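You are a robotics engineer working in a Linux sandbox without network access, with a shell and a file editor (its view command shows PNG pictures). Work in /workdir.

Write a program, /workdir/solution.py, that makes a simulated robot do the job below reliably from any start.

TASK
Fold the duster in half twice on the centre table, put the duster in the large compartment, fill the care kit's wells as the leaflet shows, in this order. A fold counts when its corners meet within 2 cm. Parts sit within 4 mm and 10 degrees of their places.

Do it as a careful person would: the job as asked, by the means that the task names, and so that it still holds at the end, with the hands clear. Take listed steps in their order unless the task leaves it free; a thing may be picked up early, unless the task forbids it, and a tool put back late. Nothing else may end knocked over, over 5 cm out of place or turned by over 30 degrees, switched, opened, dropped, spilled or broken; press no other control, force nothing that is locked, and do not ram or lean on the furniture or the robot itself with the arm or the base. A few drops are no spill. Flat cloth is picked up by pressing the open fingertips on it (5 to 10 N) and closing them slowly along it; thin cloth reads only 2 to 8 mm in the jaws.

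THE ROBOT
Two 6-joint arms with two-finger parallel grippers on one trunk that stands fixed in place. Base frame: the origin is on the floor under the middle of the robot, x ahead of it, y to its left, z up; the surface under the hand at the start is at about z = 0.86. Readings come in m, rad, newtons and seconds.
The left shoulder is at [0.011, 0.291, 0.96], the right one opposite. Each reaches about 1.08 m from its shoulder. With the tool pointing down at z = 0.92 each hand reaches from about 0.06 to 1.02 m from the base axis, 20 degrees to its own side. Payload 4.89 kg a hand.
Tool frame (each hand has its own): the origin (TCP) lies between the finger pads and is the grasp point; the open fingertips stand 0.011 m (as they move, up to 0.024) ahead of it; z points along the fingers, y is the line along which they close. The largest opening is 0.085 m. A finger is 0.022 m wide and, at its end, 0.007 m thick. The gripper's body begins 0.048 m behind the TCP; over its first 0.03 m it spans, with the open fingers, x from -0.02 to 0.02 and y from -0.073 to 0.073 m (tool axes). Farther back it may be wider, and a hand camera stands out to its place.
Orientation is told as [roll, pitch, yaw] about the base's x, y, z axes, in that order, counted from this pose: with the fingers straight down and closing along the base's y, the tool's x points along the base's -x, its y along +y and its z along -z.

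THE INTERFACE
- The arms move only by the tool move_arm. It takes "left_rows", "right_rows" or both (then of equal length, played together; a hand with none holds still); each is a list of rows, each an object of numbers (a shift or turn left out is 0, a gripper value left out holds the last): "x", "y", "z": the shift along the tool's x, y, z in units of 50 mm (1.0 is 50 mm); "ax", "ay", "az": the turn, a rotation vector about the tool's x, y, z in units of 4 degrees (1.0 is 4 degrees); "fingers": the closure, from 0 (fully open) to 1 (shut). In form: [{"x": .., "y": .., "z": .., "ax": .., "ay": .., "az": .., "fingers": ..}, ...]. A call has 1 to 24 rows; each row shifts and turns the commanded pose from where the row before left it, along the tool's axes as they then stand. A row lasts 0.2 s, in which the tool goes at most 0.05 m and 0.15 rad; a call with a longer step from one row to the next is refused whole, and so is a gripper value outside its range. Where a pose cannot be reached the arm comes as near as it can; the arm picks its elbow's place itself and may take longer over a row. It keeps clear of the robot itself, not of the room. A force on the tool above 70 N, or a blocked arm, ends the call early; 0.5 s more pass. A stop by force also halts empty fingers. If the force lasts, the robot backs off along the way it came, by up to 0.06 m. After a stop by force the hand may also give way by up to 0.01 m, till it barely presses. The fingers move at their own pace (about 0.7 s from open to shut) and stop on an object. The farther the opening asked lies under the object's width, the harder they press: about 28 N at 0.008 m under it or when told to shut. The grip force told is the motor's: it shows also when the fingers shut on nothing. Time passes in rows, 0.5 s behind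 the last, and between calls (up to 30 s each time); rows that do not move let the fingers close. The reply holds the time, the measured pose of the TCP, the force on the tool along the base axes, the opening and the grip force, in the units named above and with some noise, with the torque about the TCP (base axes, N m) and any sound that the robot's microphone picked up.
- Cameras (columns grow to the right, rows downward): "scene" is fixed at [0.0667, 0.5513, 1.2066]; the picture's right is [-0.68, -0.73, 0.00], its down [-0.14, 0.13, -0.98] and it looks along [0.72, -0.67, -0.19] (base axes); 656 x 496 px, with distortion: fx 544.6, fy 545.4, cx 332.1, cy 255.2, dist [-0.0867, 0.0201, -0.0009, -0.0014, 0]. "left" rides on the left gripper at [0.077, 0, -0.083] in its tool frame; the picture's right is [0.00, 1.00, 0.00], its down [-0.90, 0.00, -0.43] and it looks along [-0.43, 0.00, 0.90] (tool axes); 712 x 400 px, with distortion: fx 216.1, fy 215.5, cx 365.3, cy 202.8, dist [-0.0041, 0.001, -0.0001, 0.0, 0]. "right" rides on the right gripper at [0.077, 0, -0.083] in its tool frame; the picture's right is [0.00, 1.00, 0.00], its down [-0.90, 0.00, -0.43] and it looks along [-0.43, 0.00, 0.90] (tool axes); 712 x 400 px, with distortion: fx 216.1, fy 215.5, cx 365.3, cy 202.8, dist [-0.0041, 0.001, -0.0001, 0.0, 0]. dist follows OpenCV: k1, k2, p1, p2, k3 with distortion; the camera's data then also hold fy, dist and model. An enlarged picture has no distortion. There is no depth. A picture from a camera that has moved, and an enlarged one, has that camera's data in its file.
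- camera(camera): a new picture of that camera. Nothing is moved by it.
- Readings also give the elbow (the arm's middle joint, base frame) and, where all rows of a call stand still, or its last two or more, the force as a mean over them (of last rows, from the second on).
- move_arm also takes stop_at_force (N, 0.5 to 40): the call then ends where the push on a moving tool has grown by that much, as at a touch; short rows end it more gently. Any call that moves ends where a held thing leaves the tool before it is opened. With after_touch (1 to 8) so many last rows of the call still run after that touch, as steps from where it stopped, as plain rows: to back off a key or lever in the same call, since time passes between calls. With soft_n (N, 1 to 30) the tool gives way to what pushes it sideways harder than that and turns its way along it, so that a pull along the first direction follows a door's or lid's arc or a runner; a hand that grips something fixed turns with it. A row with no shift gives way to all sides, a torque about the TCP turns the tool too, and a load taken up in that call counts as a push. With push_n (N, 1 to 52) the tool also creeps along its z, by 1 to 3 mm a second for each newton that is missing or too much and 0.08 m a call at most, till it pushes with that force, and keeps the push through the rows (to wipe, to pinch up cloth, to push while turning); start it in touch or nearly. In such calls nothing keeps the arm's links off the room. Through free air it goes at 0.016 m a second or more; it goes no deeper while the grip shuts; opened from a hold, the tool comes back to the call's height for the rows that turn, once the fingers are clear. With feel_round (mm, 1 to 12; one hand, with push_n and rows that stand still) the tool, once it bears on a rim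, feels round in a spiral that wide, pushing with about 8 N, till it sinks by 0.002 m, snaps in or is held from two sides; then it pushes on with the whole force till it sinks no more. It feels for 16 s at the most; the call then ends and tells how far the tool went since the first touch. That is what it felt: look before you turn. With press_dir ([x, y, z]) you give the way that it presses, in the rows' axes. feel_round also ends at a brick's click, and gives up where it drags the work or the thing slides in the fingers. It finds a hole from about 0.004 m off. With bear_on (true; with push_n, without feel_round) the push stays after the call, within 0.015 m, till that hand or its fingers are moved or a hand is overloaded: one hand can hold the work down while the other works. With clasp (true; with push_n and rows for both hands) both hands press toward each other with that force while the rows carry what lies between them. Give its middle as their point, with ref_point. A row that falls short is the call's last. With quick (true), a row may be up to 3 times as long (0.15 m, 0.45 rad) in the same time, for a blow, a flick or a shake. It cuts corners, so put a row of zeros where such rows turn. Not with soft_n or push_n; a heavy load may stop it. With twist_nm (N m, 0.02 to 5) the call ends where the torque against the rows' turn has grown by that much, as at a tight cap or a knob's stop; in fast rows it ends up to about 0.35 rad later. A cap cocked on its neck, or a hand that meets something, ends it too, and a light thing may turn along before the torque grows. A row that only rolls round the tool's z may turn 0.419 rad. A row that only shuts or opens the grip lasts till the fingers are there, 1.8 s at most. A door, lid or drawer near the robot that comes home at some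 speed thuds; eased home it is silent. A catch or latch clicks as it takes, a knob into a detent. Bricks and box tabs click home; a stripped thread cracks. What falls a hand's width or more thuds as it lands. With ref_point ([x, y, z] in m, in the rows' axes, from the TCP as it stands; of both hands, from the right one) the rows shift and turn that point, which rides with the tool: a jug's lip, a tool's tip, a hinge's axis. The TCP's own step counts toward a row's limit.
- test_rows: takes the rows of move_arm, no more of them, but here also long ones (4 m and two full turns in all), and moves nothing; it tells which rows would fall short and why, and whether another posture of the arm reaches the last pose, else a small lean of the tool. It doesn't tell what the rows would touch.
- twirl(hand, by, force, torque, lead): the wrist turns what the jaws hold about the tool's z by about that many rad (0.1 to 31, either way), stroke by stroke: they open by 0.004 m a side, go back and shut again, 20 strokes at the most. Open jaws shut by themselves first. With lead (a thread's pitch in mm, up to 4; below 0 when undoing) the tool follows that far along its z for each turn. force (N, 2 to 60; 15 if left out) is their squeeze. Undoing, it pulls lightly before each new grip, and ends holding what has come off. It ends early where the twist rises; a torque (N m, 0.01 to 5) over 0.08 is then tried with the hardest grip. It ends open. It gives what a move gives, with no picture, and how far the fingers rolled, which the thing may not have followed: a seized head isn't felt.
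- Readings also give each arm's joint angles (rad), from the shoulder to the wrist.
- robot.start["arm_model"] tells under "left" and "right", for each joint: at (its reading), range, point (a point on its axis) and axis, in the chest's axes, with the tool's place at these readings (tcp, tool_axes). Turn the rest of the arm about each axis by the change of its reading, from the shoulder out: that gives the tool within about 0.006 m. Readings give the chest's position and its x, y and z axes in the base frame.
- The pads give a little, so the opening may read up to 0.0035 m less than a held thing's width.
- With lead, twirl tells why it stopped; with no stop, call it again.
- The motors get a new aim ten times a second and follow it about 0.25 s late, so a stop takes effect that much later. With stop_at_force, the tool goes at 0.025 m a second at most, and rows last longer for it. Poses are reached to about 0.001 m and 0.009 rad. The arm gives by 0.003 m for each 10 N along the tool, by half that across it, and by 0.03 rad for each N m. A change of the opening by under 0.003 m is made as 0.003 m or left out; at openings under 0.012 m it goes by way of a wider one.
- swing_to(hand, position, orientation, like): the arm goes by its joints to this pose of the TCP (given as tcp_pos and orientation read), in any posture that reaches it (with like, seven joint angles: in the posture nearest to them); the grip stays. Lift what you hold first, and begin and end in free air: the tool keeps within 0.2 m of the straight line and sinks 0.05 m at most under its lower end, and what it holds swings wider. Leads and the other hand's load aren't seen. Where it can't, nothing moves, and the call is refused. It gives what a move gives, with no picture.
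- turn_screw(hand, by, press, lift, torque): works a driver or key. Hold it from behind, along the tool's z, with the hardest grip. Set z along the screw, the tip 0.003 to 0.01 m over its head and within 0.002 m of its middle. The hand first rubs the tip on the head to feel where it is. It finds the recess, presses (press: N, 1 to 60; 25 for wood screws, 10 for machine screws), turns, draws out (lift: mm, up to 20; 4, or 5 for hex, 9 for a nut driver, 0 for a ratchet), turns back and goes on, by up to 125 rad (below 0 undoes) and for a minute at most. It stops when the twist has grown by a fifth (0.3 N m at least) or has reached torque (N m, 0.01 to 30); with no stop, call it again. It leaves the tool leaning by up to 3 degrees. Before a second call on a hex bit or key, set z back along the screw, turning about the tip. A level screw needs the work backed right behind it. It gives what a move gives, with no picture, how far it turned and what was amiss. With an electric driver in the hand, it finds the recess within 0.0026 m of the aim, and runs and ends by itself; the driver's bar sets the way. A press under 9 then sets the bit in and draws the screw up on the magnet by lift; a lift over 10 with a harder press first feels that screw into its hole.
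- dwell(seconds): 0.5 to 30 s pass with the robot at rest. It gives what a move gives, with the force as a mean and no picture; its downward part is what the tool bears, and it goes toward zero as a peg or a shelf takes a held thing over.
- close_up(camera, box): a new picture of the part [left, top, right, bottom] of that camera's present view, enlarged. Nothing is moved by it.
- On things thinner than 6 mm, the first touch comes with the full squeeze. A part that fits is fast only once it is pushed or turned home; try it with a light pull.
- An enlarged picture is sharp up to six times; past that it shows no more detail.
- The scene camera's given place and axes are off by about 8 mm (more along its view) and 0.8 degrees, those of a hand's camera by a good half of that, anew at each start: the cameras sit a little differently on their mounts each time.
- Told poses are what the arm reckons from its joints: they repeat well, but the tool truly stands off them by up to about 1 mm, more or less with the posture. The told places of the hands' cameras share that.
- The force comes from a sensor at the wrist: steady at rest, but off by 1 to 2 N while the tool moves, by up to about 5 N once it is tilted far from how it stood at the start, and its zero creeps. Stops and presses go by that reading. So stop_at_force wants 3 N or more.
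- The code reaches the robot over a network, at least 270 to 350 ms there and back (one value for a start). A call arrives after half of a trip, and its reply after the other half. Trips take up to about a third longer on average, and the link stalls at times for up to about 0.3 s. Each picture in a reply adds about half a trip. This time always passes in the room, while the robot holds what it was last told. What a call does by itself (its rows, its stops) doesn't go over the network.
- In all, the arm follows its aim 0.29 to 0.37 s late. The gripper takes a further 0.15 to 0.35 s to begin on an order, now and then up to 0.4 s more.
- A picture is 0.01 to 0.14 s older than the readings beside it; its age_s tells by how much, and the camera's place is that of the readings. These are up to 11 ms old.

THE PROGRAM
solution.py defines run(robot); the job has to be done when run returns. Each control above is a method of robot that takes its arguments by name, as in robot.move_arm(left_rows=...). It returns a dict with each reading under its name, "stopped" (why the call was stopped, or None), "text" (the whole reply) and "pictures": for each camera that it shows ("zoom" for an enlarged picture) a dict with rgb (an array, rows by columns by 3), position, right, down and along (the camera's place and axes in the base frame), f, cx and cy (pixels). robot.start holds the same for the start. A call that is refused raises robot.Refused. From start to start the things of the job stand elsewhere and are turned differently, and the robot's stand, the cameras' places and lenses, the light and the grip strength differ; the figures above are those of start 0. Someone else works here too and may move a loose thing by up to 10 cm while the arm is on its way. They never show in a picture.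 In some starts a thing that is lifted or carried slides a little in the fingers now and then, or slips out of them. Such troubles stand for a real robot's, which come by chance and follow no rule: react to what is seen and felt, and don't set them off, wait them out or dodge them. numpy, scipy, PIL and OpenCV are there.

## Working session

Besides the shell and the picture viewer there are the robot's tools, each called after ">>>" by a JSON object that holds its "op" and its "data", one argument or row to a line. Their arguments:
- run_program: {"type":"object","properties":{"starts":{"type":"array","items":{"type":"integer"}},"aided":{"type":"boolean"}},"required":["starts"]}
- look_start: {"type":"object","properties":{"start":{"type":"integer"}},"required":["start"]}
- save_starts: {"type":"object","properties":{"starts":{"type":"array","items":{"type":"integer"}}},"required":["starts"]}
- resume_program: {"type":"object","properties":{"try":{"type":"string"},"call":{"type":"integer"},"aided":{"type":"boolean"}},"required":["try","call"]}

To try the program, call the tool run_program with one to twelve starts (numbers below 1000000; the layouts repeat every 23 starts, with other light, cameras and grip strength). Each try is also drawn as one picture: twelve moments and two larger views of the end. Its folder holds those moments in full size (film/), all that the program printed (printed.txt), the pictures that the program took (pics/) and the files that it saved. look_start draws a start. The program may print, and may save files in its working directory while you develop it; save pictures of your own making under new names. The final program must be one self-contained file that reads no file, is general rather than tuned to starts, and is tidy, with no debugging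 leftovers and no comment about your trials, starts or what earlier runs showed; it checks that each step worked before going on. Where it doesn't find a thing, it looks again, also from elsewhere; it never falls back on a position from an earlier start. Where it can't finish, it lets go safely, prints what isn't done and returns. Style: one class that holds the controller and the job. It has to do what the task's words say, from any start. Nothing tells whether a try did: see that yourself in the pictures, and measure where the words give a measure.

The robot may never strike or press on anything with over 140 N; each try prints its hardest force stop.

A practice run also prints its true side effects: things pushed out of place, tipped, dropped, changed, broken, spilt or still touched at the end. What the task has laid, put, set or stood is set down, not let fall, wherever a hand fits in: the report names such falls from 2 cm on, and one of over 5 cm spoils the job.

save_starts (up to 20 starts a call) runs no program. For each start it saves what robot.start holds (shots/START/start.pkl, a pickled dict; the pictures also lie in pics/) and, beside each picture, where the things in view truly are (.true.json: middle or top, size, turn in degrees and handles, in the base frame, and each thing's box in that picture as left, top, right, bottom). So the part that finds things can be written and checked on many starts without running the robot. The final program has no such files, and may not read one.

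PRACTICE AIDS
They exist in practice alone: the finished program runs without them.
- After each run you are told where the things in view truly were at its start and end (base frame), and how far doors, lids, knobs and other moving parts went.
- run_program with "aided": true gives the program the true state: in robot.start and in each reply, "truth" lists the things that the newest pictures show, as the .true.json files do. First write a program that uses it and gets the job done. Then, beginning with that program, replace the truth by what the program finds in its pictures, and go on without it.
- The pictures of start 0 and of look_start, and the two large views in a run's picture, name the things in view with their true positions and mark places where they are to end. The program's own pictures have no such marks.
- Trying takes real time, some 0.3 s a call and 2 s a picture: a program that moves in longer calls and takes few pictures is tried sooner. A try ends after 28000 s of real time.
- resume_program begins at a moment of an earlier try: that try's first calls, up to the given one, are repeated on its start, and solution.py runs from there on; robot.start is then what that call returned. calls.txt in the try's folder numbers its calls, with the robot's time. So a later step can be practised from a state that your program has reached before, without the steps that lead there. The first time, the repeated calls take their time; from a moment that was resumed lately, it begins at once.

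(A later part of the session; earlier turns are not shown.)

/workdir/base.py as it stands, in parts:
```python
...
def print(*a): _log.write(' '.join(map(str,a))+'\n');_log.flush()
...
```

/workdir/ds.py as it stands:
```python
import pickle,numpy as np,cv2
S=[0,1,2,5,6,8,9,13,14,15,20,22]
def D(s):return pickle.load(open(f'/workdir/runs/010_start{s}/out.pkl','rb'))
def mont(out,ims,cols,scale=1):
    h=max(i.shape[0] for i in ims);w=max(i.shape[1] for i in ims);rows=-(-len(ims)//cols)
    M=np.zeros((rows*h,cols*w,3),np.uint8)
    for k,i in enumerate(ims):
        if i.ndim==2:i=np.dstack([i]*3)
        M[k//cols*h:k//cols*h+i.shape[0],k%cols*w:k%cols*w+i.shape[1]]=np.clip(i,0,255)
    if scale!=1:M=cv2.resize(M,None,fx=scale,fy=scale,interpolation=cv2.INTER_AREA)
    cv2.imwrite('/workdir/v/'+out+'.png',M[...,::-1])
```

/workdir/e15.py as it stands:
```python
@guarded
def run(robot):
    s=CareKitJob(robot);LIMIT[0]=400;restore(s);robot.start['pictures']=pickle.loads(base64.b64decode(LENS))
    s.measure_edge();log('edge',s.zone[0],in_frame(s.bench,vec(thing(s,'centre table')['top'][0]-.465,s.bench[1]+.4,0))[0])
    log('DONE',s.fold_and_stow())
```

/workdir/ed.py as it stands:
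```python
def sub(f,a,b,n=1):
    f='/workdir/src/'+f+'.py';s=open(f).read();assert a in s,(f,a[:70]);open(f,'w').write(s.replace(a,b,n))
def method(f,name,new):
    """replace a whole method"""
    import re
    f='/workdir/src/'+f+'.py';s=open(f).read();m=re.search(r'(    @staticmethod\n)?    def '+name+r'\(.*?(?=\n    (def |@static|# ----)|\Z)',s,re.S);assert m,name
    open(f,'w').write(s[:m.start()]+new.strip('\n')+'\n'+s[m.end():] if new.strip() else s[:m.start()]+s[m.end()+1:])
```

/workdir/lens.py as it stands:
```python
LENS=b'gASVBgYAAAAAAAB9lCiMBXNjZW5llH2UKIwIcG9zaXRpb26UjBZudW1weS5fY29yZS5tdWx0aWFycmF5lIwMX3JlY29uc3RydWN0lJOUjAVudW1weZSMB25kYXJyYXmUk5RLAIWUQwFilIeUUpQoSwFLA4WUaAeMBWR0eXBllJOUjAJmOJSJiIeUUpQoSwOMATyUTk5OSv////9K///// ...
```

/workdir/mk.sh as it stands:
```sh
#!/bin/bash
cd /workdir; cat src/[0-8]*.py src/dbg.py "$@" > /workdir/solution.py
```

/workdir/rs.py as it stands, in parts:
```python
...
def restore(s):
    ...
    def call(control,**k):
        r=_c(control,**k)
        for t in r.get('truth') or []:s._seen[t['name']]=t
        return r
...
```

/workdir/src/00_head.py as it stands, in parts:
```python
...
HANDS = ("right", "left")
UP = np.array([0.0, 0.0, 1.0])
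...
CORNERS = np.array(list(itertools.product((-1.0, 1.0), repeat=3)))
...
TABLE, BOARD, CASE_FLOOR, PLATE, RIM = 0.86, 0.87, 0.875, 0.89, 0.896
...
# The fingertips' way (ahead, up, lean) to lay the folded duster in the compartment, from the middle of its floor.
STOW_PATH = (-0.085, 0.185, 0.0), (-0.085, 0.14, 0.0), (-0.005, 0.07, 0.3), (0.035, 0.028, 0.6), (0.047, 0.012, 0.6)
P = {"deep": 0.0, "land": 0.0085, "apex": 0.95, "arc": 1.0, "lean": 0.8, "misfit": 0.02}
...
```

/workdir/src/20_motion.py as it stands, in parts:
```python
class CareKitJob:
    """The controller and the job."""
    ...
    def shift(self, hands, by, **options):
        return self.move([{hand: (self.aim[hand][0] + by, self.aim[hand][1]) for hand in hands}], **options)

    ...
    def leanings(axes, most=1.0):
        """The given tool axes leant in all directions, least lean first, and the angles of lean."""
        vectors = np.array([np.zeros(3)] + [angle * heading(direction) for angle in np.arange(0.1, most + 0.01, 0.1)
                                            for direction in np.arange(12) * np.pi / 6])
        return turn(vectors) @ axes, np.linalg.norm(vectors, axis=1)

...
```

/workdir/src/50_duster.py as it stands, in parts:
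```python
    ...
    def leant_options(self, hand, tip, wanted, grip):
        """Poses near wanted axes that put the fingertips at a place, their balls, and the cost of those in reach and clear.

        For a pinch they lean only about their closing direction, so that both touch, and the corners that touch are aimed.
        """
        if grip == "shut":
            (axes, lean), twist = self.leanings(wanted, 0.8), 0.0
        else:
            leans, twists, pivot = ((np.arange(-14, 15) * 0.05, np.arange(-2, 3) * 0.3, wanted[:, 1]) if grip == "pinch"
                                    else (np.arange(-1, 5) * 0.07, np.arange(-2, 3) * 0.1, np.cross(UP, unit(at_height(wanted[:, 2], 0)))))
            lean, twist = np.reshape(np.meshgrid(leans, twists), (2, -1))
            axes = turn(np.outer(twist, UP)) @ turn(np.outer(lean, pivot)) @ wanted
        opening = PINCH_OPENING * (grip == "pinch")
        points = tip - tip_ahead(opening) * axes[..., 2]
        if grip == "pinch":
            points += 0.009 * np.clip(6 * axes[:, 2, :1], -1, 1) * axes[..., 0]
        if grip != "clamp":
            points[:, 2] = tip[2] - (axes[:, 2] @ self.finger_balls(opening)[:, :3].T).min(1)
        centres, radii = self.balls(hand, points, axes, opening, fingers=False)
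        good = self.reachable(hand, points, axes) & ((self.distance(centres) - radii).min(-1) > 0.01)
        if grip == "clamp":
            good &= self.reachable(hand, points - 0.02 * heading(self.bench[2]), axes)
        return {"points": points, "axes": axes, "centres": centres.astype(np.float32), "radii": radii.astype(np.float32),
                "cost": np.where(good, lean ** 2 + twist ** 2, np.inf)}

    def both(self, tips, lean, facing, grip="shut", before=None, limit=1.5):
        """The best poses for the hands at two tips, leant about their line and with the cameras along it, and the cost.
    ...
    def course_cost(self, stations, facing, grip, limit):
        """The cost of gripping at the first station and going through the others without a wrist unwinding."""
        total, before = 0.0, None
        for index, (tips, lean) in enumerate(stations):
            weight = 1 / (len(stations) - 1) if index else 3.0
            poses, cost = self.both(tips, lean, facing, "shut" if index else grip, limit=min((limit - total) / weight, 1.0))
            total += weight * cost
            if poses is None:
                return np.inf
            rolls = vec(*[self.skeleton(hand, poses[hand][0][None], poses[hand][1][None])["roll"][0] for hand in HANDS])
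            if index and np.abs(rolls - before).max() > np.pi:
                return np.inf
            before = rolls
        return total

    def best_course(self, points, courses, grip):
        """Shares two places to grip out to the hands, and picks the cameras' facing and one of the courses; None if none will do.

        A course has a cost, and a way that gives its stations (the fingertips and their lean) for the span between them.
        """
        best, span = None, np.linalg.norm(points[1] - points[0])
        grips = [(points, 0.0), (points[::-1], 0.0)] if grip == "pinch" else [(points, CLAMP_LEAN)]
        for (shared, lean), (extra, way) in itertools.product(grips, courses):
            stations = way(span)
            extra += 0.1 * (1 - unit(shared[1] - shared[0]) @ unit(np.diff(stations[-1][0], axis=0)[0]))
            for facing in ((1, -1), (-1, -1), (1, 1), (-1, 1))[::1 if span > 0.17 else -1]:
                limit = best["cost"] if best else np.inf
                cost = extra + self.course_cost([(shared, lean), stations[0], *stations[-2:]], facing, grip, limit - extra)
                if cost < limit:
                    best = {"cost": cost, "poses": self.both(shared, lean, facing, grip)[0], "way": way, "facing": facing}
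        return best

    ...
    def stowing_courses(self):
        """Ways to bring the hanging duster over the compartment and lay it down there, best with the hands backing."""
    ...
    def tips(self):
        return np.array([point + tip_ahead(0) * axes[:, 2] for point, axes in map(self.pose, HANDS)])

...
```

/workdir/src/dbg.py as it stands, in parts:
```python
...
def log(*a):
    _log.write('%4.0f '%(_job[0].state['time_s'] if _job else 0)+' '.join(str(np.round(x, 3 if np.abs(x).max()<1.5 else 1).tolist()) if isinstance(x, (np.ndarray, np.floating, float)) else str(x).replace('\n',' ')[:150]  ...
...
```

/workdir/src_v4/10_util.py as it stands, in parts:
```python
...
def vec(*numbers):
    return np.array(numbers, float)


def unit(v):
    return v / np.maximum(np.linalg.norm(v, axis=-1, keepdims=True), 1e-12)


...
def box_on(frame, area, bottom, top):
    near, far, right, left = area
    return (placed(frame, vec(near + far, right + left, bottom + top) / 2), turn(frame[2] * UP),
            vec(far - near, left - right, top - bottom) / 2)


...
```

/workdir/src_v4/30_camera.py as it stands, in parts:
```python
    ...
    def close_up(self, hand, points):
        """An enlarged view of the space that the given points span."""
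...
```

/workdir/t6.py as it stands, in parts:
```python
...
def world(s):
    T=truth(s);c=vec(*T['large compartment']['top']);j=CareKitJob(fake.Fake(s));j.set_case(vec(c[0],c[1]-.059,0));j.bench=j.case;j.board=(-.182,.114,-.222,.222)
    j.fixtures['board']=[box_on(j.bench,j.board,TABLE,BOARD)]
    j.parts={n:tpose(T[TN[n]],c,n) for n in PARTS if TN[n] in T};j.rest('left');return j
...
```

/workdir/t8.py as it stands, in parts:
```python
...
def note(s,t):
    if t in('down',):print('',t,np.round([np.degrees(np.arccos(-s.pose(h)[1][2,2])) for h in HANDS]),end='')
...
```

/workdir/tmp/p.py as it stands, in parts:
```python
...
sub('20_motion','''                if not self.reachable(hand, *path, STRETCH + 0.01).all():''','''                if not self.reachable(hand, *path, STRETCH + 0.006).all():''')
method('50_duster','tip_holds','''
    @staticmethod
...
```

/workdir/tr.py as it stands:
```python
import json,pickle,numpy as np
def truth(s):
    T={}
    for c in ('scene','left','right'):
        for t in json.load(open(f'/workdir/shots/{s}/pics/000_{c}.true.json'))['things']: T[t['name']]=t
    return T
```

```bash
cd /workdir && cat > tmp/a.py <<'E'
from ed import *
sub('50_duster','[(shared, lean), stations[0], *stations[-2:]]','[(shared, lean), *stations]')
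E
PYTHONPATH=.:$PYTHONPATH python3 tmp/a.py && ./mk.sh e15.py && ALL=1 python3 t8.py 0 11 14 19 7 4 10 2 13
```

```text
0 [ 0.779 -0.22   0.   ]
 gap 0.055 0.024 st 0.42 2.6s
  FETCH left [ 0.22 -0.16  0.02] gap 0.089 0.046 st 0.53 2.7s
  CLAMP 0.02 (1, -1) [0.93 0.86] down [46. 46.] gap 0.058 0.021 st 0.19 3.2s
  CLAMP 0.08 (-1, 1) [0.93 0.93] down [43. 41.] gap 0.012 0.022 st 0.25 3.6s
  CLAMP 0.16 (-1, 1) [0.93 0.93]  STOW [-1.  0.  0.] 0.6 down [17. 35.]  leans [0.3  0.61] gap 0.012 0.012 st 0.25 4.1s
11 [ 0.829 -0.32   0.   ]
 gap 0.049 0.023 st 0.49 2.6s
  FETCH right [ 0.22 -0.16  0.02] gap 0.085 0.047 st 0.53 2.7s
  CLAMP 0.0 (1, -1) [0.93 0.93] down [46. 46.] gap 0.052 0.022 st 0.28 3.1s
  CLAMP 0.09 (-1, 1) [0.93 0.93] down [43. 41.] gap 0.012 0.022 st 0.34 3.5s
  TROUBLE the hands cannot take the duster at the table's edge
14 [ 0.829 -0.12   0.   ]
 gap 0.055 0.029 st 0.41 1.7s
  FETCH left [ 0.22 -0.16  0.02] gap 0.119 0.047 st 0.53 1.8s
  CLAMP 0.1 (1, -1) [0.93 0.93] down [46. 46.] gap 0.058 0.022 st 0.22 2.3s
  CLAMP 0.17 (-1, 1) [0.93 0.93] down [43. 41.] gap 0.012 0.022 st 0.25 2.7s
  CLAMP 0.18 (-1, 1) [0.93 0.93]  STOW [-1.  0.  0.] 0.6 down [30. 34.]  leans [0.53 0.6 ] gap 0.012 0.013 st 0.25 3.2s
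19 [ 0.879 -0.22   0.   ]
 gap 0.049 0.024 st 0.51 2.3s
  FETCH right [ 0.22 -0.16  0.02] gap 0.131 -0.003 st 0.53 2.4s
  CLAMP 0.08 (1, -1) [0.93 0.93] down [46. 46.] gap 0.052 0.022 st 0.29 3.0s
  CLAMP 0.16 (-1, 1) [0.93 0.93] down [43. 41.] gap 0.012 0.022 st 0.33 3.4s
  CLAMP 0.48 (-1, 1) [0.93 0.93]  STOW [-1.  0.  0.] 0.6 down [25. 21.]  leans [0.44 0.37] gap 0.012 0.010 st 0.33 4.4s
7 [ 0.879 -0.17   0.   ]
 gap 0.049 0.026 st 0.50 1.9s
  FETCH left [ 0.22 -0.16  0.02] gap 0.137 0.026 st 0.53 2.0s
  CLAMP 0.12 (1, -1) [0.93 0.93] down [46. 46.] gap 0.052 0.022 st 0.28 2.5s
  CLAMP 0.2 (-1, 1) [0.93 0.93] down [43. 41.] gap 0.012 0.022 st 0.31 2.8s
  CLAMP 0.31 (-1, 1) [0.93 0.93]  STOW [-1.  0.  0.] 0.6 down [25. 32.]  leans [0.44 0.56] gap 0.012 0.012 st 0.31 3.5s
4 [ 0.779 -0.12   0.   ]
 gap 0.055 0.029 st 0.41 2.5s
  FETCH left [ 0.22 -0.16  0.02] gap 0.138 0.047 st 0.53 2.6s
  CLAMP 0.18 (1, -1) [0.93 0.72] down [46. 46.] gap 0.058 0.020 st 0.20 3.2s
  CLAMP 0.12 (-1, 1) [0.93 0.93] down [41. 43.] gap 0.012 0.022 st 0.20 3.6s
  CLAMP 0.12 (-1, 1) [0.93 0.93]  STOW [-1.  0.  0.] 0.6 down [25. 32.]  leans [0.44 0.56] gap 0.012 0.011 st 0.20 4.2s
10 [ 0.779 -0.32   0.   ]
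 gap 0.055 0.023 st 0.45 2.5s
  FETCH left [ 0.22 -0.16  0.02] gap 0.093 0.029 st 0.53 2.6s
  CLAMP 0.0 (1, -1) [0.93 0.93] down [46. 46.] gap 0.058 0.022 st 0.24 3.0s
  CLAMP 0.08 (-1, 1) [0.93 0.93] down [43. 41.] gap 0.012 0.022 st 0.30 3.5s
  CLAMP 0.24 (-1, 1) [0.93 0.93]  STOW [-1.  0.  0.] 0.6 down [25. 32.]  leans [0.44 0.56] gap 0.012 0.011 st 0.31 4.2s
2 [ 0.829 -0.27   0.   ]
 gap 0.055 0.023 st 0.47 3.1s
  FETCH right [ 0.22 -0.16  0.02] gap 0.091 0.047 st 0.53 3.2s
  CLAMP 0.02 (1, -1) [0.93 0.93] down [46. 46.] gap 0.058 0.022 st 0.26 3.8s
  CLAMP 0.09 (-1, 1) [0.93 0.93] down [43. 41.] gap 0.012 0.022 st 0.32 4.2s
  CLAMP 0.28 (-1, 1) [0.93 0.93]  STOW [-1.  0.  0.] 0.6 down [25. 32.]  leans [0.44 0.56] gap 0.012 0.011 st 0.32 4.9s
13 [ 0.829 -0.22   0.   ]
 gap 0.055 0.024 st 0.46 2.8s
  FETCH left [ 0.22 -0.16  0.02] gap 0.116 0.021 st 0.53 2.9s
  CLAMP 0.04 (1, -1) [0.93 0.93] down [46. 46.] gap 0.058 0.022 st 0.24 3.4s
  CLAMP 0.11 (-1, 1) [0.93 0.93] down [43. 41.] gap 0.012 0.022 st 0.29 3.9s
  CLAMP 0.23 (-1, 1) [0.93 0.93]  STOW [-1.  0.  0.] 0.6 down [30. 34.]  leans [0.53 0.6 ] gap 0.012 0.014 st 0.29 4.6s
```

```bash
cd /workdir && cat > t9.py <<'E'
from t6 import *
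for s in map(int,sys.argv[1:]):
    j=world(s);print(s,j.case);j.zone=(-.229,.204,.222,.69);j.fixtures['dispenser']=[box_on(j.bench,(-.03,.5,.685,1.2),TABLE,TABLE+.21)];j.fixtures['table']=[box_on(j.bench,(-.229,1,-2,2),0,TABLE)]
    j.parts={n:p for n,p in j.parts.items() if p['foot'][1]-j.case[1]<.157}
    for extra,way in j.stowing_courses():
        st=way(.118)
        for f in ((1, -1), (-1, -1), (1, 1), (-1, 1)):
            c=[j.both(t,l,f)[1] for t,l in st]
            if np.isfinite(c).sum()>=4:print(round(extra,2),np.round(unit(st[1][0][1]-st[1][0][0])[:2]),np.round(unit(st[-1][0][0]-st[1][0][0])[:2]),f,np.round(c,2))
E
python3 t9.py 11
```

```text
11 [ 0.829 -0.32   0.   ]
0.0 [0. 1.] [-1.  0.] (1, -1) [0.29  inf  inf 0.25 0.26 0.65]
0.0 [0. 1.] [-1.  0.] (-1, -1) [0.13  inf  inf 0.17 0.17 0.29]
0.0 [0. 1.] [-1.  0.] (1, 1) [0.13  inf  inf 0.18 0.18 0.32]
0.0 [0. 1.] [-1.  0.] (-1, 1) [0.02  inf  inf 0.09 0.05 0.17]
0.12 [0. 1.] [-1.  0.] (1, -1) [0.29  inf 0.65 0.25 0.26 0.5 ]
0.12 [0. 1.] [-1.  0.] (-1, -1) [0.13  inf 0.65 0.13 0.17 0.29]
0.12 [0. 1.] [-1.  0.] (1, 1) [0.13  inf 0.65 0.18 0.18 0.32]
0.12 [0. 1.] [-1.  0.] (-1, 1) [0.02  inf 0.65 0.04 0.05 0.17]
0.3 [0. 1.] [1. 0.] (1, -1) [0.29 0.25 0.25 0.49  inf  inf]
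0.3 [0. 1.] [1. 0.] (-1, -1) [0.13 0.17 0.13 0.49  inf  inf]
0.3 [0. 1.] [1. 0.] (1, 1) [0.13 0.2  0.17 0.49  inf  inf]
0.3 [0. 1.] [1. 0.] (-1, 1) [0.02 0.16 0.09 0.49  inf  inf]
0.42 [0. 1.] [1. 0.] (1, -1) [0.29 0.25 0.25 0.49  inf  inf]
0.42 [0. 1.] [1. 0.] (-1, -1) [0.13 0.17 0.13 0.49  inf  inf]
0.42 [0. 1.] [1. 0.] (1, 1) [0.13 0.2  0.17 0.49  inf  inf]
0.42 [0. 1.] [1. 0.] (-1, 1) [0.02 0.16 0.09 0.49  inf  inf]
0.0 [1. 0.] [0. 1.] (-1, 1) [0.2   inf  inf 0.74 0.25 0.41]
0.12 [1. 0.] [0. 1.] (1, 1) [0.25  inf  inf 0.89 0.25 0.45]
0.12 [1. 0.] [0. 1.] (-1, 1) [0.13  inf  inf 0.65 0.17 0.25]
0.0 [-1.  0.] [-0. -1.] (1, -1) [0.29 0.34 0.25 0.49  inf  inf]
0.0 [-1.  0.] [-0. -1.] (1, 1) [0.25 0.29 0.25 0.49  inf  inf]
0.0 [-1.  0.] [-0. -1.] (-1, 1) [0.13 0.89 0.58 0.65  inf  inf]
0.12 [-1.  0.] [ 0. -1.] (1, -1) [0.25 0.32 0.25 0.37  inf  inf]
0.12 [-1.  0.] [ 0. -1.] (-1, -1) [0.18 0.8  0.58 0.52  inf  inf]
0.12 [-1.  0.] [ 0. -1.] (1, 1) [0.25 0.29 0.2  0.36  inf  inf]
0.12 [-1.  0.] [ 0. -1.] (-1, 1) [0.1  0.8  0.58 0.52  inf  inf]
0.3 [-1.  0.] [0. 1.] (1, -1) [0.29  inf 0.64 0.25 0.25 0.53]
0.3 [-1.  0.] [0. 1.] (-1, -1) [0.2   inf 0.8  0.2  0.26 0.26]
0.3 [-1.  0.] [0. 1.] (1, 1) [0.25  inf 0.64 0.25 0.25 0.37]
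0.3 [-1.  0.] [0. 1.] (-1, 1) [0.13  inf 0.8  0.2  0.08 0.2 ]
0.42 [-1.  0.] [0. 1.] (1, -1) [0.25 0.64 0.64 0.25 0.25 0.53]
0.42 [-1.  0.] [0. 1.] (-1, -1) [0.18 0.8  0.8  0.2  0.25 0.25]
0.42 [-1.  0.] [0. 1.] (1, 1) [0.25 0.64 0.64 0.2  0.25 0.36]
0.42 [-1.  0.] [0. 1.] (-1, 1) [0.1  0.8  0.8  0.2  0.08 0.2 ]
```

```bash
cd /workdir && cat > tmp/a.py <<'E'
from ed import *
sub('50_duster','self.leanings(wanted, 0.8), 0.0','self.leanings(wanted), 0.0')
sub('50_duster','min((limit - total) / weight, 1.0))','min((limit - total) / weight, 1.4 if index else 1.0))')
sub('00_head','(-0.085, 0.185, 0.0), (-0.085, 0.14, 0.0)','(-0.06, 0.185, 0.0), (-0.085, 0.145, 0.0)')
E
PYTHONPATH=.:$PYTHONPATH python3 tmp/a.py && ./mk.sh e15.py && python3 t8.py 11 19 2 0 && ./mk.sh state.py lens.py e15.py
```

```text
11 [ 0.829 -0.32   0.   ]
  CLAMP 0.0 (1, -1) [0.93 0.93] down [46. 46.] gap 0.052 0.022 st 0.28 0.7s
  CLAMP 0.09 (-1, 1) [0.93 0.93] down [41. 43.] gap 0.012 0.022 st 0.34 1.2s
  CLAMP 0.36 (-1, 1) [0.93 0.93]  STOW [-1.  0.  0.] 0.6 down [30. 18.]  leans [0.52 0.32] gap 0.012 0.010 st 0.34 2.1s
19 [ 0.879 -0.22   0.   ]
  CLAMP 0.08 (1, -1) [0.93 0.93] down [46. 46.] gap 0.058 0.022 st 0.29 0.7s
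  CLAMP 0.16 (-1, 1) [0.93 0.93] down [41. 43.] gap 0.012 0.022 st 0.33 1.2s
  CLAMP 0.31 (-1, 1) [0.93 0.93]  STOW [-1.  0.  0.] 0.6 down [25. 25.]  leans [0.44 0.44] gap 0.012 0.010 st 0.33 2.0s
2 [ 0.829 -0.27   0.   ]
  CLAMP 0.02 (1, -1) [0.93 0.93] down [46. 46.] gap 0.058 0.022 st 0.26 0.7s
  CLAMP 0.09 (-1, 1) [0.93 0.93] down [41. 43.] gap 0.012 0.022 st 0.32 1.2s
  CLAMP 0.25 (-1, 1) [0.93 0.93]  STOW [-1.  0.  0.] 0.6 down [25. 32.]  leans [0.44 0.56] gap 0.012 0.011 st 0.32 1.9s
0 [ 0.779 -0.22   0.   ]
  CLAMP 0.02 (1, -1) [0.93 0.86] down [46. 46.] gap 0.058 0.021 st 0.19 0.7s
  CLAMP 0.08 (-1, 1) [0.93 0.93] down [43. 41.] gap 0.012 0.022 st 0.25 1.2s
  CLAMP 0.14 (-1, 1) [0.93 0.93]  STOW [-1.  0.  0.] 0.6 down [17. 35.]  leans [0.3  0.61] gap 0.012 0.012 st 0.25 1.8s
```

>>> {"op": "resume_program", "data": {
  "try": "018_start21",
  "call": 132,
  "aided": true
}}

```text
start 21: the program ran to its end; ended at 731 s after 149 calls; force stops 0; side effects: ck duster is still touched; picture: runs/023_start21/film.png
truly, at the start (base frame, m): duster middle [0.706, 0.252, 0.882], its own corners [[0.671, 0.142, 0.861], [0.744, 0.218, 0.861], [0.753, 0.353, 0.861], [0.657, 0.2, 0.861]], 18% lying open; centre table top [1.015, 0.1, 0.86], turned 90.0 degrees; large compartment top [0.779, -0.161, 0.875], turned -90.0 degrees; polish bottle middle [0.598, -0.014, 0.92], turned 68.0 degrees; fret oil bottle middle [0.714, -0.018, 0.911], turned -43.0 degrees; dusting brush middle [0.63, -0.083, 0.906], turned 53.0 degrees; guitar slide middle [0.598, -0.182, 0.899], turned -8.0 degrees; bridge pin tube middle [0.57, -0.293, 0.871], turned 90.0 degrees; lube stick middle [0.642, -0.34, 0.893], turned 75.0 degrees; pick tin middle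 [0.712, -0.432, 0.887], turned 6.0 degrees; wax pot middle [0.615, -0.435, 0.888], turned 83.0 degrees; packing work board middle [0.745, -0.22, 0.865], turned -90.0 degrees; care kit case middle [0.779, -0.22, 0.883], turned -90.0 degrees
truly, at the end (base frame, m): duster middle [0.784, 0.151, 0.868], its own corners [[0.738, 0.026, 0.866], [0.676, 0.218, 0.861], [0.675, 0.191, 0.861], [0.741, 0.037, 0.865]], 37% lying open; centre table top [1.015, 0.1, 0.86], turned 90.0 degrees; large compartment top [0.779, -0.161, 0.875], turned -90.0 degrees; polish bottle middle [0.643, -0.138, 0.92], turned 68.0 degrees; fret oil bottle middle [0.643, -0.245, 0.911], turned -63.0 degrees; dusting brush middle [0.63, -0.083, 0.906], turned 53.0 degrees; guitar slide middle [0.598, -0.182, 0.899], turned -8.0 degrees; bridge pin tube middle [0.57, -0.293, 0.871], turned 90.0 degrees; lube stick middle [0.642, -0.34, 0.893], turned 75.0 degrees; pick tin middle [0.712, -0.432, 0.887], turned 6.0 degrees; wax pot middle [0.615, -0.435, 0.888], turned 83.0 degrees; packing work board middle [0.745, -0.22, 0.865], turned -90.0 degrees; care kit leaflet middle [1.164, 0.072, 0.993], turned -90.0 degrees; care kit case middle [0.779, -0.22, 0.883], turned -90.0 degrees; guitar lead middle [1.122, -0.127, 0.876]; guitar g tuning peg middle [1.214, 0.285, 0.898], turned to 0.0 degrees (shut -360.0, open 360.0)
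truly, parts that move: gummed tape dispenser lever turns from 0 (shut) to 40 (open) degrees: -0 at the start, -0 to -0 on the way, -0 at the end; guitar g tuning peg turns from -360 (shut) to 360 (open) degrees: 0 at the start, 0 to 0 on the way, 0 at the end; guitar b tuning peg turns from -360 (shut) to 360 (open) degrees: 0 at the start, 0 to 0 on the way, 0 at the end
```

```bash
cd /workdir && cat runs/023_start21/log.txt | cut -c1-230; ls runs/023_start21/pics | head -80; cat pm.py
```

```text
 330 edge -0.231 -0.232
 334 SEEN 0 1.00 0.97 (310,322,1) (309,33,1) (22,27,1) (25,318,8) | tips (-97,-364,285) (185,237,366) w [85.1, 85.1]
 334 side 0 3.5 -2.0 true-seen [[[1,-1,1]],[[-4,-5,8]]]
 334 SLIDE 0 0.027 [-48.1, 18.8]
 349 SEEN 0 0.99 0.98 (266,343,1) (271,58,1) (-19,42,-6) (-22,336,-14) | tips (-97,-364,285) (185,236,366) w [85.1, 85.1]
 349 side 0 7.5 -3.8 true-seen [[[-1,-1,-6]],[[1,-3,-14]]]
 349 CLAMP 0.025 (1, -1) [0.93, 0.86]
 359 under 0.98 (265,344,1) (271,58,1) (-18,44,15) (-9,335,9) | tips (17,56,20) (19,326,21) w [56.3, 56.0]
 361 clamped 0.96 (256,349,1) (266,59,1) (-22,46,18) (-12,333,11) | tips (-4,56,5) (-3,325,5) w [1.9, 2.9]
 376 out 0.89 (30,355,10) (19,63,12) (277,47,51) (277,334,34) | tips (278,59,30) (278,327,24) w [1.9, 2.9]
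 378 apex 0.57 (30,355,10) (19,63,12) (163,48,138) (162,334,127) | tips (162,59,116) (163,327,116) w [1.9, 2.9]
 378 trailing 4.0 -0.39 [11.2, 22.1] true-seen [[[8,5,12]],[[8,0,10]]]
 384 down 0.5 (28,355,10) (16,63,8) (18,62,28) (41,346,19) | tips (35,72,12) (48,339,13) w [1.9, 2.9]
 389 free 0.51 (28,355,10) (15,62,6) (9,60,9) (31,350,9) | tips (15,73,81) (28,339,82) w [14.1, 13.4]
 389 FOLDED {'deep': 0.0, 'land': 0.0085, 'apex': 0.95, 'arc': 1.0, 'lean': 0.8, 'misfit': 0.02}
 396 SEEN 1 0.51 0.51 (28,355,10) (15,62,6) (9,60,9) (31,350,9) | tips (-96,-365,285) (185,237,366) w [84.8, 85.1]
 396 sizes [151.6, 305.7]
 396 side 1 3.2 -150.7 true-seen [[[6,3,6],[0,1,9]],[[5,-1,10],[8,-6,9]]]
 396 side 1 3.3 0.661 true-seen [[[5,-1,10],[8,-6,9]],[]]
 396 SLIDE 1 1.6 [34.4, -88.1]
 417 SEEN 1 0.51 0.51 (-20,47,-8) (270,47,6) (273,42,9) (-17,53,5) | tips (-96,-365,285) (185,238,365) w [84.8, 85.1]
 417 sizes [153.4, 304.0]
 417 side 1 6.5 0.488 true-seen [[[-2,3,-8],[1,9,5]],[]]
 417 CLAMP 0.099 (-1, 1) [1.0, 0.93]
 426 under 0.51 (-15,49,21) (270,47,6) (273,42,9) (-14,55,19) | tips (16,60,23) (17,173,21) w [56.0, 56.3]
 429 clamped 0.52 (-22,48,15) (267,50,6) (271,45,9) (-22,56,16) | tips (-4,58,4) (-4,174,4) w [3.2, 2.9]
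 444 out 0.47 (279,49,52) (21,42,3) (17,36,1) (280,56,51) | tips (281,58,30) (279,175,27) w [2.9, 2.9]
 447 apex 0.29 (162,48,141) (21,42,3) (17,36,1) (163,55,140) | tips (163,58,119) (162,174,118) w [2.9, 2.9]
 447 trailing 3.7 -4.3 [16.8, 7.5] true-seen [[[4,7,3],[0,1,1]],[]]
 452 down 0.26 (24,43,29) (19,40,3) (17,35,1) (24,50,30) | tips (39,53,14) (33,169,14) w [2.9, 2.9]
 458 free 0.26 (15,41,11) (20,40,3) (17,35,1) (17,44,12) | tips (20,50,83) (15,173,85) w [14.1, 13.4]
 458 FOLDED {'deep': 0.0, 'land': 0.0085, 'apex': 0.95, 'arc': 1.0, 'lean': 0.8, 'misfit': 0.02}
 463 SEEN 2 0.26 0.26 (15,41,11) (20,40,3) (17,35,1) (17,44,12) | tips (-96,-365,285) (185,236,366) w [85.1, 85.1]
 463 sizes [152.3, 157.1]
 463 side 2 2.4 -5.0 true-seen [[[-1,5,11],[4,4,3],[1,-1,1],[1,8,12]],[]]
 463 SLIDE 2 -0.05 [-35.5, 5.9]
 478 SEEN 2 0.26 0.26 (-22,49,5) (-16,48,-2) (-19,44,-5) (-20,51,8) | tips (-96,-365,285) (185,234,367) w [85.1, 85.1]
 478 sizes [150.0, 155.3]
 478 side 2 3.3 -5.2 true-seen [[[0,3,5],[6,2,-2],[3,-2,-5],[2,5,8]],[]]
 485 CLAMP 0.187 (-1, 1) [0.93, 0.93]
 494 under 0.26 (-17,53,27) (-15,49,15) (-17,45,15) (-16,56,27) | tips (18,61,22) (16,182,22) w [56.3, 56.0]
 498 clamped 0.25 (-23,51,22) (-18,50,17) (-19,46,18) (-22,54,22) | tips (-2,60,6) (-4,183,3) w [4.5, 12.5]
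 498 STOW [-1.0, 0.008, 0.0] 0.6
 500 TROUBLE the duster slipped, or the arms were stopped
 528 SEEN 2 0.21 0.22 (342,210,4) (328,203,16) (328,200,19) (344,212,2) | tips (-97,-363,286) (185,236,365) w [85.1, 85.1]
 528 sizes [124.8, 155.2]
 528 SPREAD tips False 0.037 0.352 (-1, 1) c2:84 c1:52 span 103 0.0
 548 pinched 0.22 (353,197,4) (330,181,12) (328,175,16) (355,198,3) | tips (271,150,23) (289,235,21) w [4.5, 0.0]
 551 TROUBLE the duster slipped, or the arms were stopped
 574 SEEN 0 0.18 0.18 (272,58,15) (340,177,1) (371,194,3) (258,58,13) | tips (-97,-364,286) (186,237,365) w [85.1, 85.1]
 574 SPREAD tips False 0.026 0.048 (-1, 1) c0:19 c1:54 span 131 0.0
 595 pinched 0.16 (268,67,18) (326,187,1) (345,228,1) (263,73,7) | tips (270,82,21) (294,206,24) w [2.9, 4.5]
 627 SEEN 0 0.39 0.38 (306,49,14) (313,239,1) (359,288,1) (285,24,9) | tips (-99,-364,283) (185,237,365) w [84.8, 85.1]
 627 SPREAD edge False 0.157 0.007 (-1, 1) c3:110 c1:90 span 157 0.0
 646 pinched 0.35 (302,43,12) (304,245,1) (348,295,1) (282,32,13) | tips (185,70,20) (224,223,19) w [2.6, 2.6]
 673 SEEN 0 0.44 0.42 (160,56,2) (175,301,1) (188,235,1) (189,46,8) | tips (-98,-363,286) (185,236,366) w [84.8, 85.1]
 673 SPREAD edge False 0.15 0.38 (-1, 1) c3:119 c2:126 span 126 0.0
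 687 pinched 0.4 (177,49,3) (177,300,1) (193,233,1) (202,45,8) | tips (309,71,23) (306,188,19) w [9.6, 9.9]
 714 SEEN 0 0.40 0.39 (176,24,3) (117,218,1) (115,192,1) (179,34,3) | tips (-99,-362,287) (185,237,365) w [85.1, 84.8]
 714 SPREAD edge False 0.109 0.32 (-1, 1) c3:128 c3:172 span 110 0.0
^^^^^^^^^^^^^^^^^^^^^^^^^^^^^^^^^^^^^^^^^^^^^^^^^^^^^^^^^^^^^^^^^^^^
  File "solution.py", line 432, in move
    return self.play(self.trace(ways, step), opening, **options)
           ~~~~~~~~~^^^^^^^^^^^^^^^^^^^^^^^^^^^^^^^^^^^^^^^^^^^^
  File "solution.py", line 394, in play
    reply = self.call("move_arm", **{hand + "_rows": rows[hand][first:first + 24] for hand in rows}, **options)
  File "solution.py", line 1978, in call
    r=_c(control,**k)
  File "solution.py", line 1930, in _c
    if s.state['time_s']-s.robot.start['time_s']>LIMIT[0]:raise RuntimeError('time limit')
                                                          ^^^^^^^^^^^^^^^^^^^^^^^^^^^^^^^^
RuntimeError: time limit
168_zoom.json
168_zoom.png
171_zoom.json
171_zoom.png
174_zoom.json
174_zoom.png
183_zoom.json
183_zoom.png
193_zoom.json
193_zoom.png
194_zoom.json
194_zoom.png
202_zoom.json
202_zoom.png
212_zoom.json
212_zoom.png
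222_zoom.json
222_zoom.png
223_zoom.json
223_zoom.png
231_zoom.json
231_zoom.png
239_zoom.json
239_zoom.png
244_zoom.json
244_zoom.png
261_zoom.json
261_zoom.png
280_zoom.json
280_zoom.png
297_zoom.json
297_zoom.png
312_zoom.json
312_zoom.png
327_zoom.json
327_zoom.png
# pm.py run pattern cols scale [first last]: montage of the program's pictures -> v/a.png
import sys,glob,cv2,numpy as np
from ds import mont
run,pat,cols,sc=sys.argv[1:5];lo,hi=(int(sys.argv[5]),int(sys.argv[6])) if len(sys.argv)>5 else (0,99999)
ims=[]
for f in sorted(glob.glob(f'runs/{run}/pics/*{pat}*.png')):
    n=int(f.split('/')[-1].split('_')[0])
    if lo<=n<=hi:
        im=cv2.imread(f)[...,::-1].copy();cv2.putText(im,str(n),(4,30),0,1,(255,255,0),2);ims.append(im)
mont('a',ims,int(cols),float(sc))
```

```bash
cd /workdir && python3 pm.py 023_start21 zoom 3 0.75 168 262 && sed -n '244,256p' runs/023_start21/calls.txt | cut -c1-200; ls runs/023_start21 runs/023_start21/film
```

```text
244 616.7 s move_arm
245 619.5 s move_arm
246 621.3 s move_arm
247 625.4 s move_arm
248 626.7 s dwell
249 627.0 s close_up
250 631.7 s move_arm
251 633.4 s move_arm
252 635.3 s move_arm
253 643.9 s move_arm
254 646.2 s move_arm
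255 648.8 s move_arm
256 652.3 s move_arm
runs/023_start21:
calls.txt
film
film.png
log.txt
pics
printed.txt
solution.py
views.pkl

runs/023_start21/film:
00_327s.png
01_344s.png
02_384s.png
03_408s.png
04_432s.png
05_481s.png
06_509s.png
07_564s.png
08_595s.png
09_627s.png
10_700s.png
11_731s.png
```

View /workdir/v/a.png

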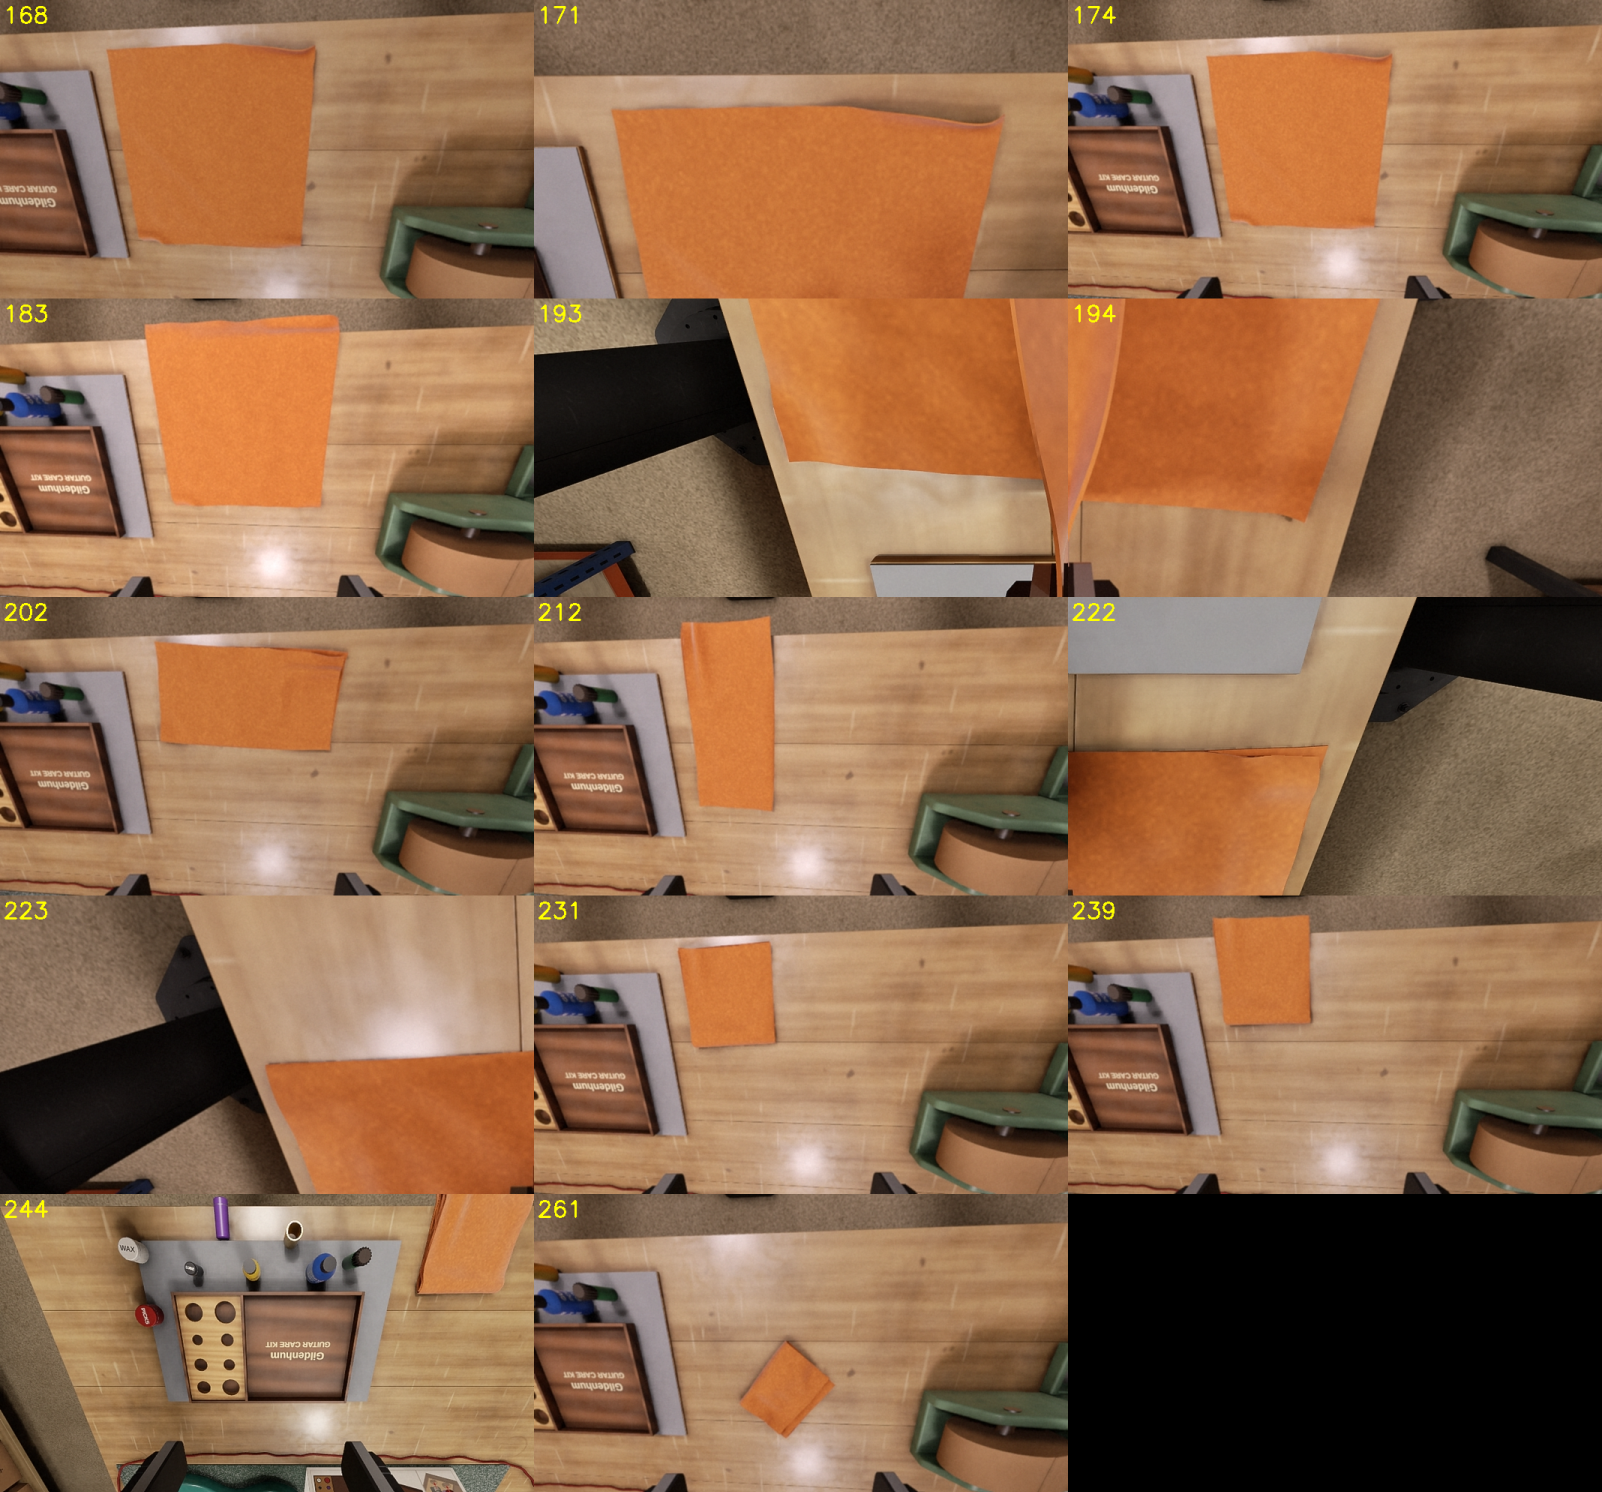

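```bash
cd /workdir && awk '$2>476 && $2<512' runs/023_start21/calls.txt; cat rs.py; python3 -c "
import cv2,numpy as np
a=[cv2.imread('runs/023_start21/film/'+f) for f in ('05_481s.png','06_509s.png')];print(a[0].shape);cv2.imwrite('v/a.png',np.hstack(a))"
```

```text
195 476.4 s move_arm
196 477.8 s dwell
197 478.1 s close_up
198 481.0 s move_arm
199 483.8 s move_arm
200 485.1 s dwell
201 485.4 s close_up
202 490.6 s move_arm
203 494.2 s move_arm
204 497.7 s move_arm
205 499.9 s move_arm
206 501.8 s move_arm
207 504.0 s move_arm
208 505.4 s move_arm
209 509.0 s move_arm
210 510.4 s move_arm
# rs.py RUN:TIME ... -> state.py with the job states of those moments; prints the call numbers
import sys,pickle,base64,re
def recs(run):
    f=open('/workdir/runs/%s/views.pkl'%run,'rb')
    while True:
        try:yield pickle.load(f)
        except (EOFError,pickle.UnpicklingError):return
S={}
for a in sys.argv[1:]:
    run,t=a.split(':');t=float(t)
    calls=[(int(l.split()[0]),float(l.split()[1])) for l in open(f'runs/{run}/calls.txt') if re.match(r'\d+ [\d.]+ s',l)]
    n,tc=[c for c in calls if c[1]<=t+.99][-1]
    r=[r for r in recs(run) if r['t']<=tc+.06][-1]
    S[tc]=r['job'];print(run,'call',n,tc,'state of',r['t'])
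open('state.py','w').write('''
import base64
_S=pickle.loads(base64.b64decode(%r))
def restore(s):
    t=min(_S,key=lambda t:abs(t-s.robot.start['time_s']));aim=s.aim
    s.__dict__.update({k:v for k,v in _S[t].items() if k!='aim'})
    _c=s.call;s._seen={}
    def call(control,**k):
        r=_c(control,**k)
        for t in r.get('truth') or []:s._seen[t['name']]=t
        return r
    s.call=call
'''%base64.b64encode(pickle.dumps(S)))
(400, 640, 3)
```

View /workdir/v/a.png

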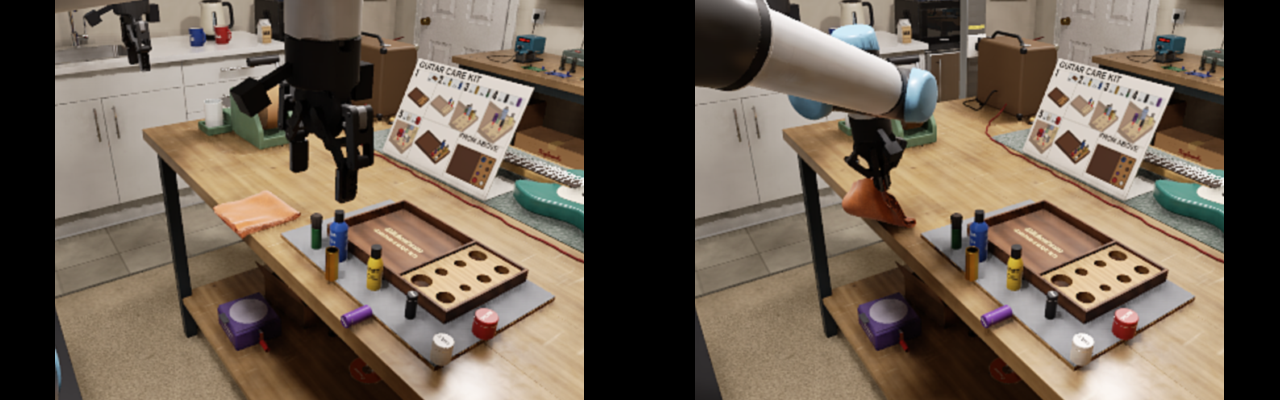

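```bash
cd /workdir && python3 rs.py 023_start21:497.7 && cat > e16.py <<'E'
@guarded
def run(robot):
    s=CareKitJob(robot);LIMIT[0]=400;restore(s);robot.start['pictures']=pickle.loads(base64.b64decode(LENS))
    def rd(t):log(t,vec(*[s.state[h+k] for h in HANDS for k in('_grip_width','_grip_force')])*vec(1000,1,1000,1),vec(*s.state['left_contact_force']),vec(*s.state['right_contact_force']))
    rd('start');s.call('dwell',seconds=.5);rd('dwell');s.note('a')
    s.close_up('left',s.tips()[1]+.025*CORNERS);s.close_up('right',s.tips()[0]+.025*CORNERS)
    for k in range(5):
        s.shift(HANDS,.008*UP,opening=0.);rd('lift');s.note('a')
    s.close_up('left',s.tips()[1]+.025*CORNERS);s.close_up('right',s.tips()[0]+.025*CORNERS)
E
./mk.sh state.py lens.py e16.py
```

```text
023_start21 call 204 497.7 state of 485.1
```

>>> {"op": "resume_program", "data": {
  "try": "023_start21",
  "call": 204,
  "aided": true
}}

```text
start 21: the program ran to its end; ended at 507 s after 10 calls; force stops 0; side effects: ck duster is still touched; picture: runs/024_start21/film.png
truly, at the start (base frame, m): duster middle [0.706, 0.252, 0.882], its own corners [[0.671, 0.142, 0.861], [0.744, 0.218, 0.861], [0.753, 0.353, 0.861], [0.657, 0.2, 0.861]], 18% lying open; centre table top [1.015, 0.1, 0.86], turned 90.0 degrees; large compartment top [0.779, -0.161, 0.875], turned -90.0 degrees; polish bottle middle [0.598, -0.014, 0.92], turned 68.0 degrees; fret oil bottle middle [0.714, -0.018, 0.911], turned -43.0 degrees; dusting brush middle [0.63, -0.083, 0.906], turned 53.0 degrees; guitar slide middle [0.598, -0.182, 0.899], turned -8.0 degrees; bridge pin tube middle [0.57, -0.293, 0.871], turned 90.0 degrees; lube stick middle [0.642, -0.34, 0.893], turned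 75.0 degrees; pick tin middle [0.712, -0.432, 0.887], turned 6.0 degrees; wax pot middle [0.615, -0.435, 0.888], turned 83.0 degrees; packing work board middle [0.745, -0.22, 0.865], turned -90.0 degrees; care kit case middle [0.779, -0.22, 0.883], turned -90.0 degrees
truly, at the end (base frame, m): duster middle [0.587, 0.12, 0.881], its own corners [[0.526, 0.054, 0.919], [0.531, 0.053, 0.914], [0.53, 0.049, 0.914], [0.527, 0.057, 0.919]], 24% lying open; centre table top [1.015, 0.1, 0.86], turned 90.0 degrees; large compartment top [0.779, -0.161, 0.875], turned -90.0 degrees; polish bottle middle [0.643, -0.138, 0.92], turned 68.0 degrees; fret oil bottle middle [0.643, -0.245, 0.911], turned -63.0 degrees; dusting brush middle [0.63, -0.083, 0.906], turned 53.0 degrees; guitar slide middle [0.598, -0.182, 0.899], turned -8.0 degrees; bridge pin tube middle [0.57, -0.293, 0.871], turned 90.0 degrees; lube stick middle [0.642, -0.34, 0.893], turned 75.0 degrees; pick tin middle [0.712, -0.432, 0.887], turned 6.0 degrees; wax pot middle [0.615, -0.435, 0.888], turned 83.0 degrees; packing work board middle [0.745, -0.22, 0.865], turned -90.0 degrees; care kit case middle [0.779, -0.22, 0.883], turned -90.0 degrees
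truly, parts that move: gummed tape dispenser lever turns from 0 (shut) to 40 (open) degrees: -0 at the start, -0 to -0 on the way, -0 at the end; guitar g tuning peg turns from -360 (shut) to 360 (open) degrees: 0 at the start, 0 to 0 on the way, 0 at the end
```

```bash
cd /workdir && cat runs/024_start21/log.txt | cut -c1-230; python3 pm.py 024_start21 zoom 2 1.0
```

```text
 498 start [4.5, 21.5, 12.5, 21.1] [0.3, -0.8, 5.1] [3.8, 0.3, 9.9]
 499 dwell [4.5, 21.9, 12.5, 20.7] [0.3, -0.8, 5.1] [3.8, 0.3, 9.6]
 499 a 0.25 (-23,51,22) (-18,50,17) (-19,46,18) (-22,54,22) | tips (-2,60,6) (-4,183,3) w [4.5, 12.5]
 501 lift [4.5, 21.8, 12.5, 20.6] [-0.9, -0.9, 1.7] [2.1, 0.7, 2.6]
 501 a 0.26 (-23,51,27) (-18,50,22) (-20,46,22) (-22,53,27) | tips (-3,59,10) (-5,184,10) w [4.5, 12.5]
 502 lift [4.5, 21.3, 12.5, 21.0] [-1.5, -1.5, 1.8] [1.6, 0.5, 2.1]
 502 a 0.26 (-23,51,35) (-18,50,30) (-19,46,30) (-22,53,35) | tips (-2,59,19) (-5,184,18) w [4.5, 12.5]
 504 lift [4.5, 21.9, 12.5, 20.4] [-0.9, -1.4, 1.7] [1.7, 0.3, 2.3]
 504 a 0.25 (-23,51,43) (-18,50,38) (-19,46,39) (-22,53,43) | tips (-3,59,27) (-5,184,26) w [4.5, 12.5]
 505 lift [4.5, 22.2, 12.5, 20.8] [-0.7, -1.4, 1.4] [1.7, 0.1, 2.7]
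 505 a 0.24 (-23,51,50) (-18,50,46) (-19,46,46) (-22,54,51) | tips (-2,60,34) (-5,184,34) w [4.5, 12.5]
 506 lift [4.5, 21.8, 12.5, 20.7] [-1.1, -1.4, 2.2] [2.0, 0.7, 2.3]
 506 a 0.24 (-24,51,59) (-19,50,54) (-20,46,54) (-23,54,59) | tips (-3,60,43) (-5,184,43) w [4.5, 12.5]
```

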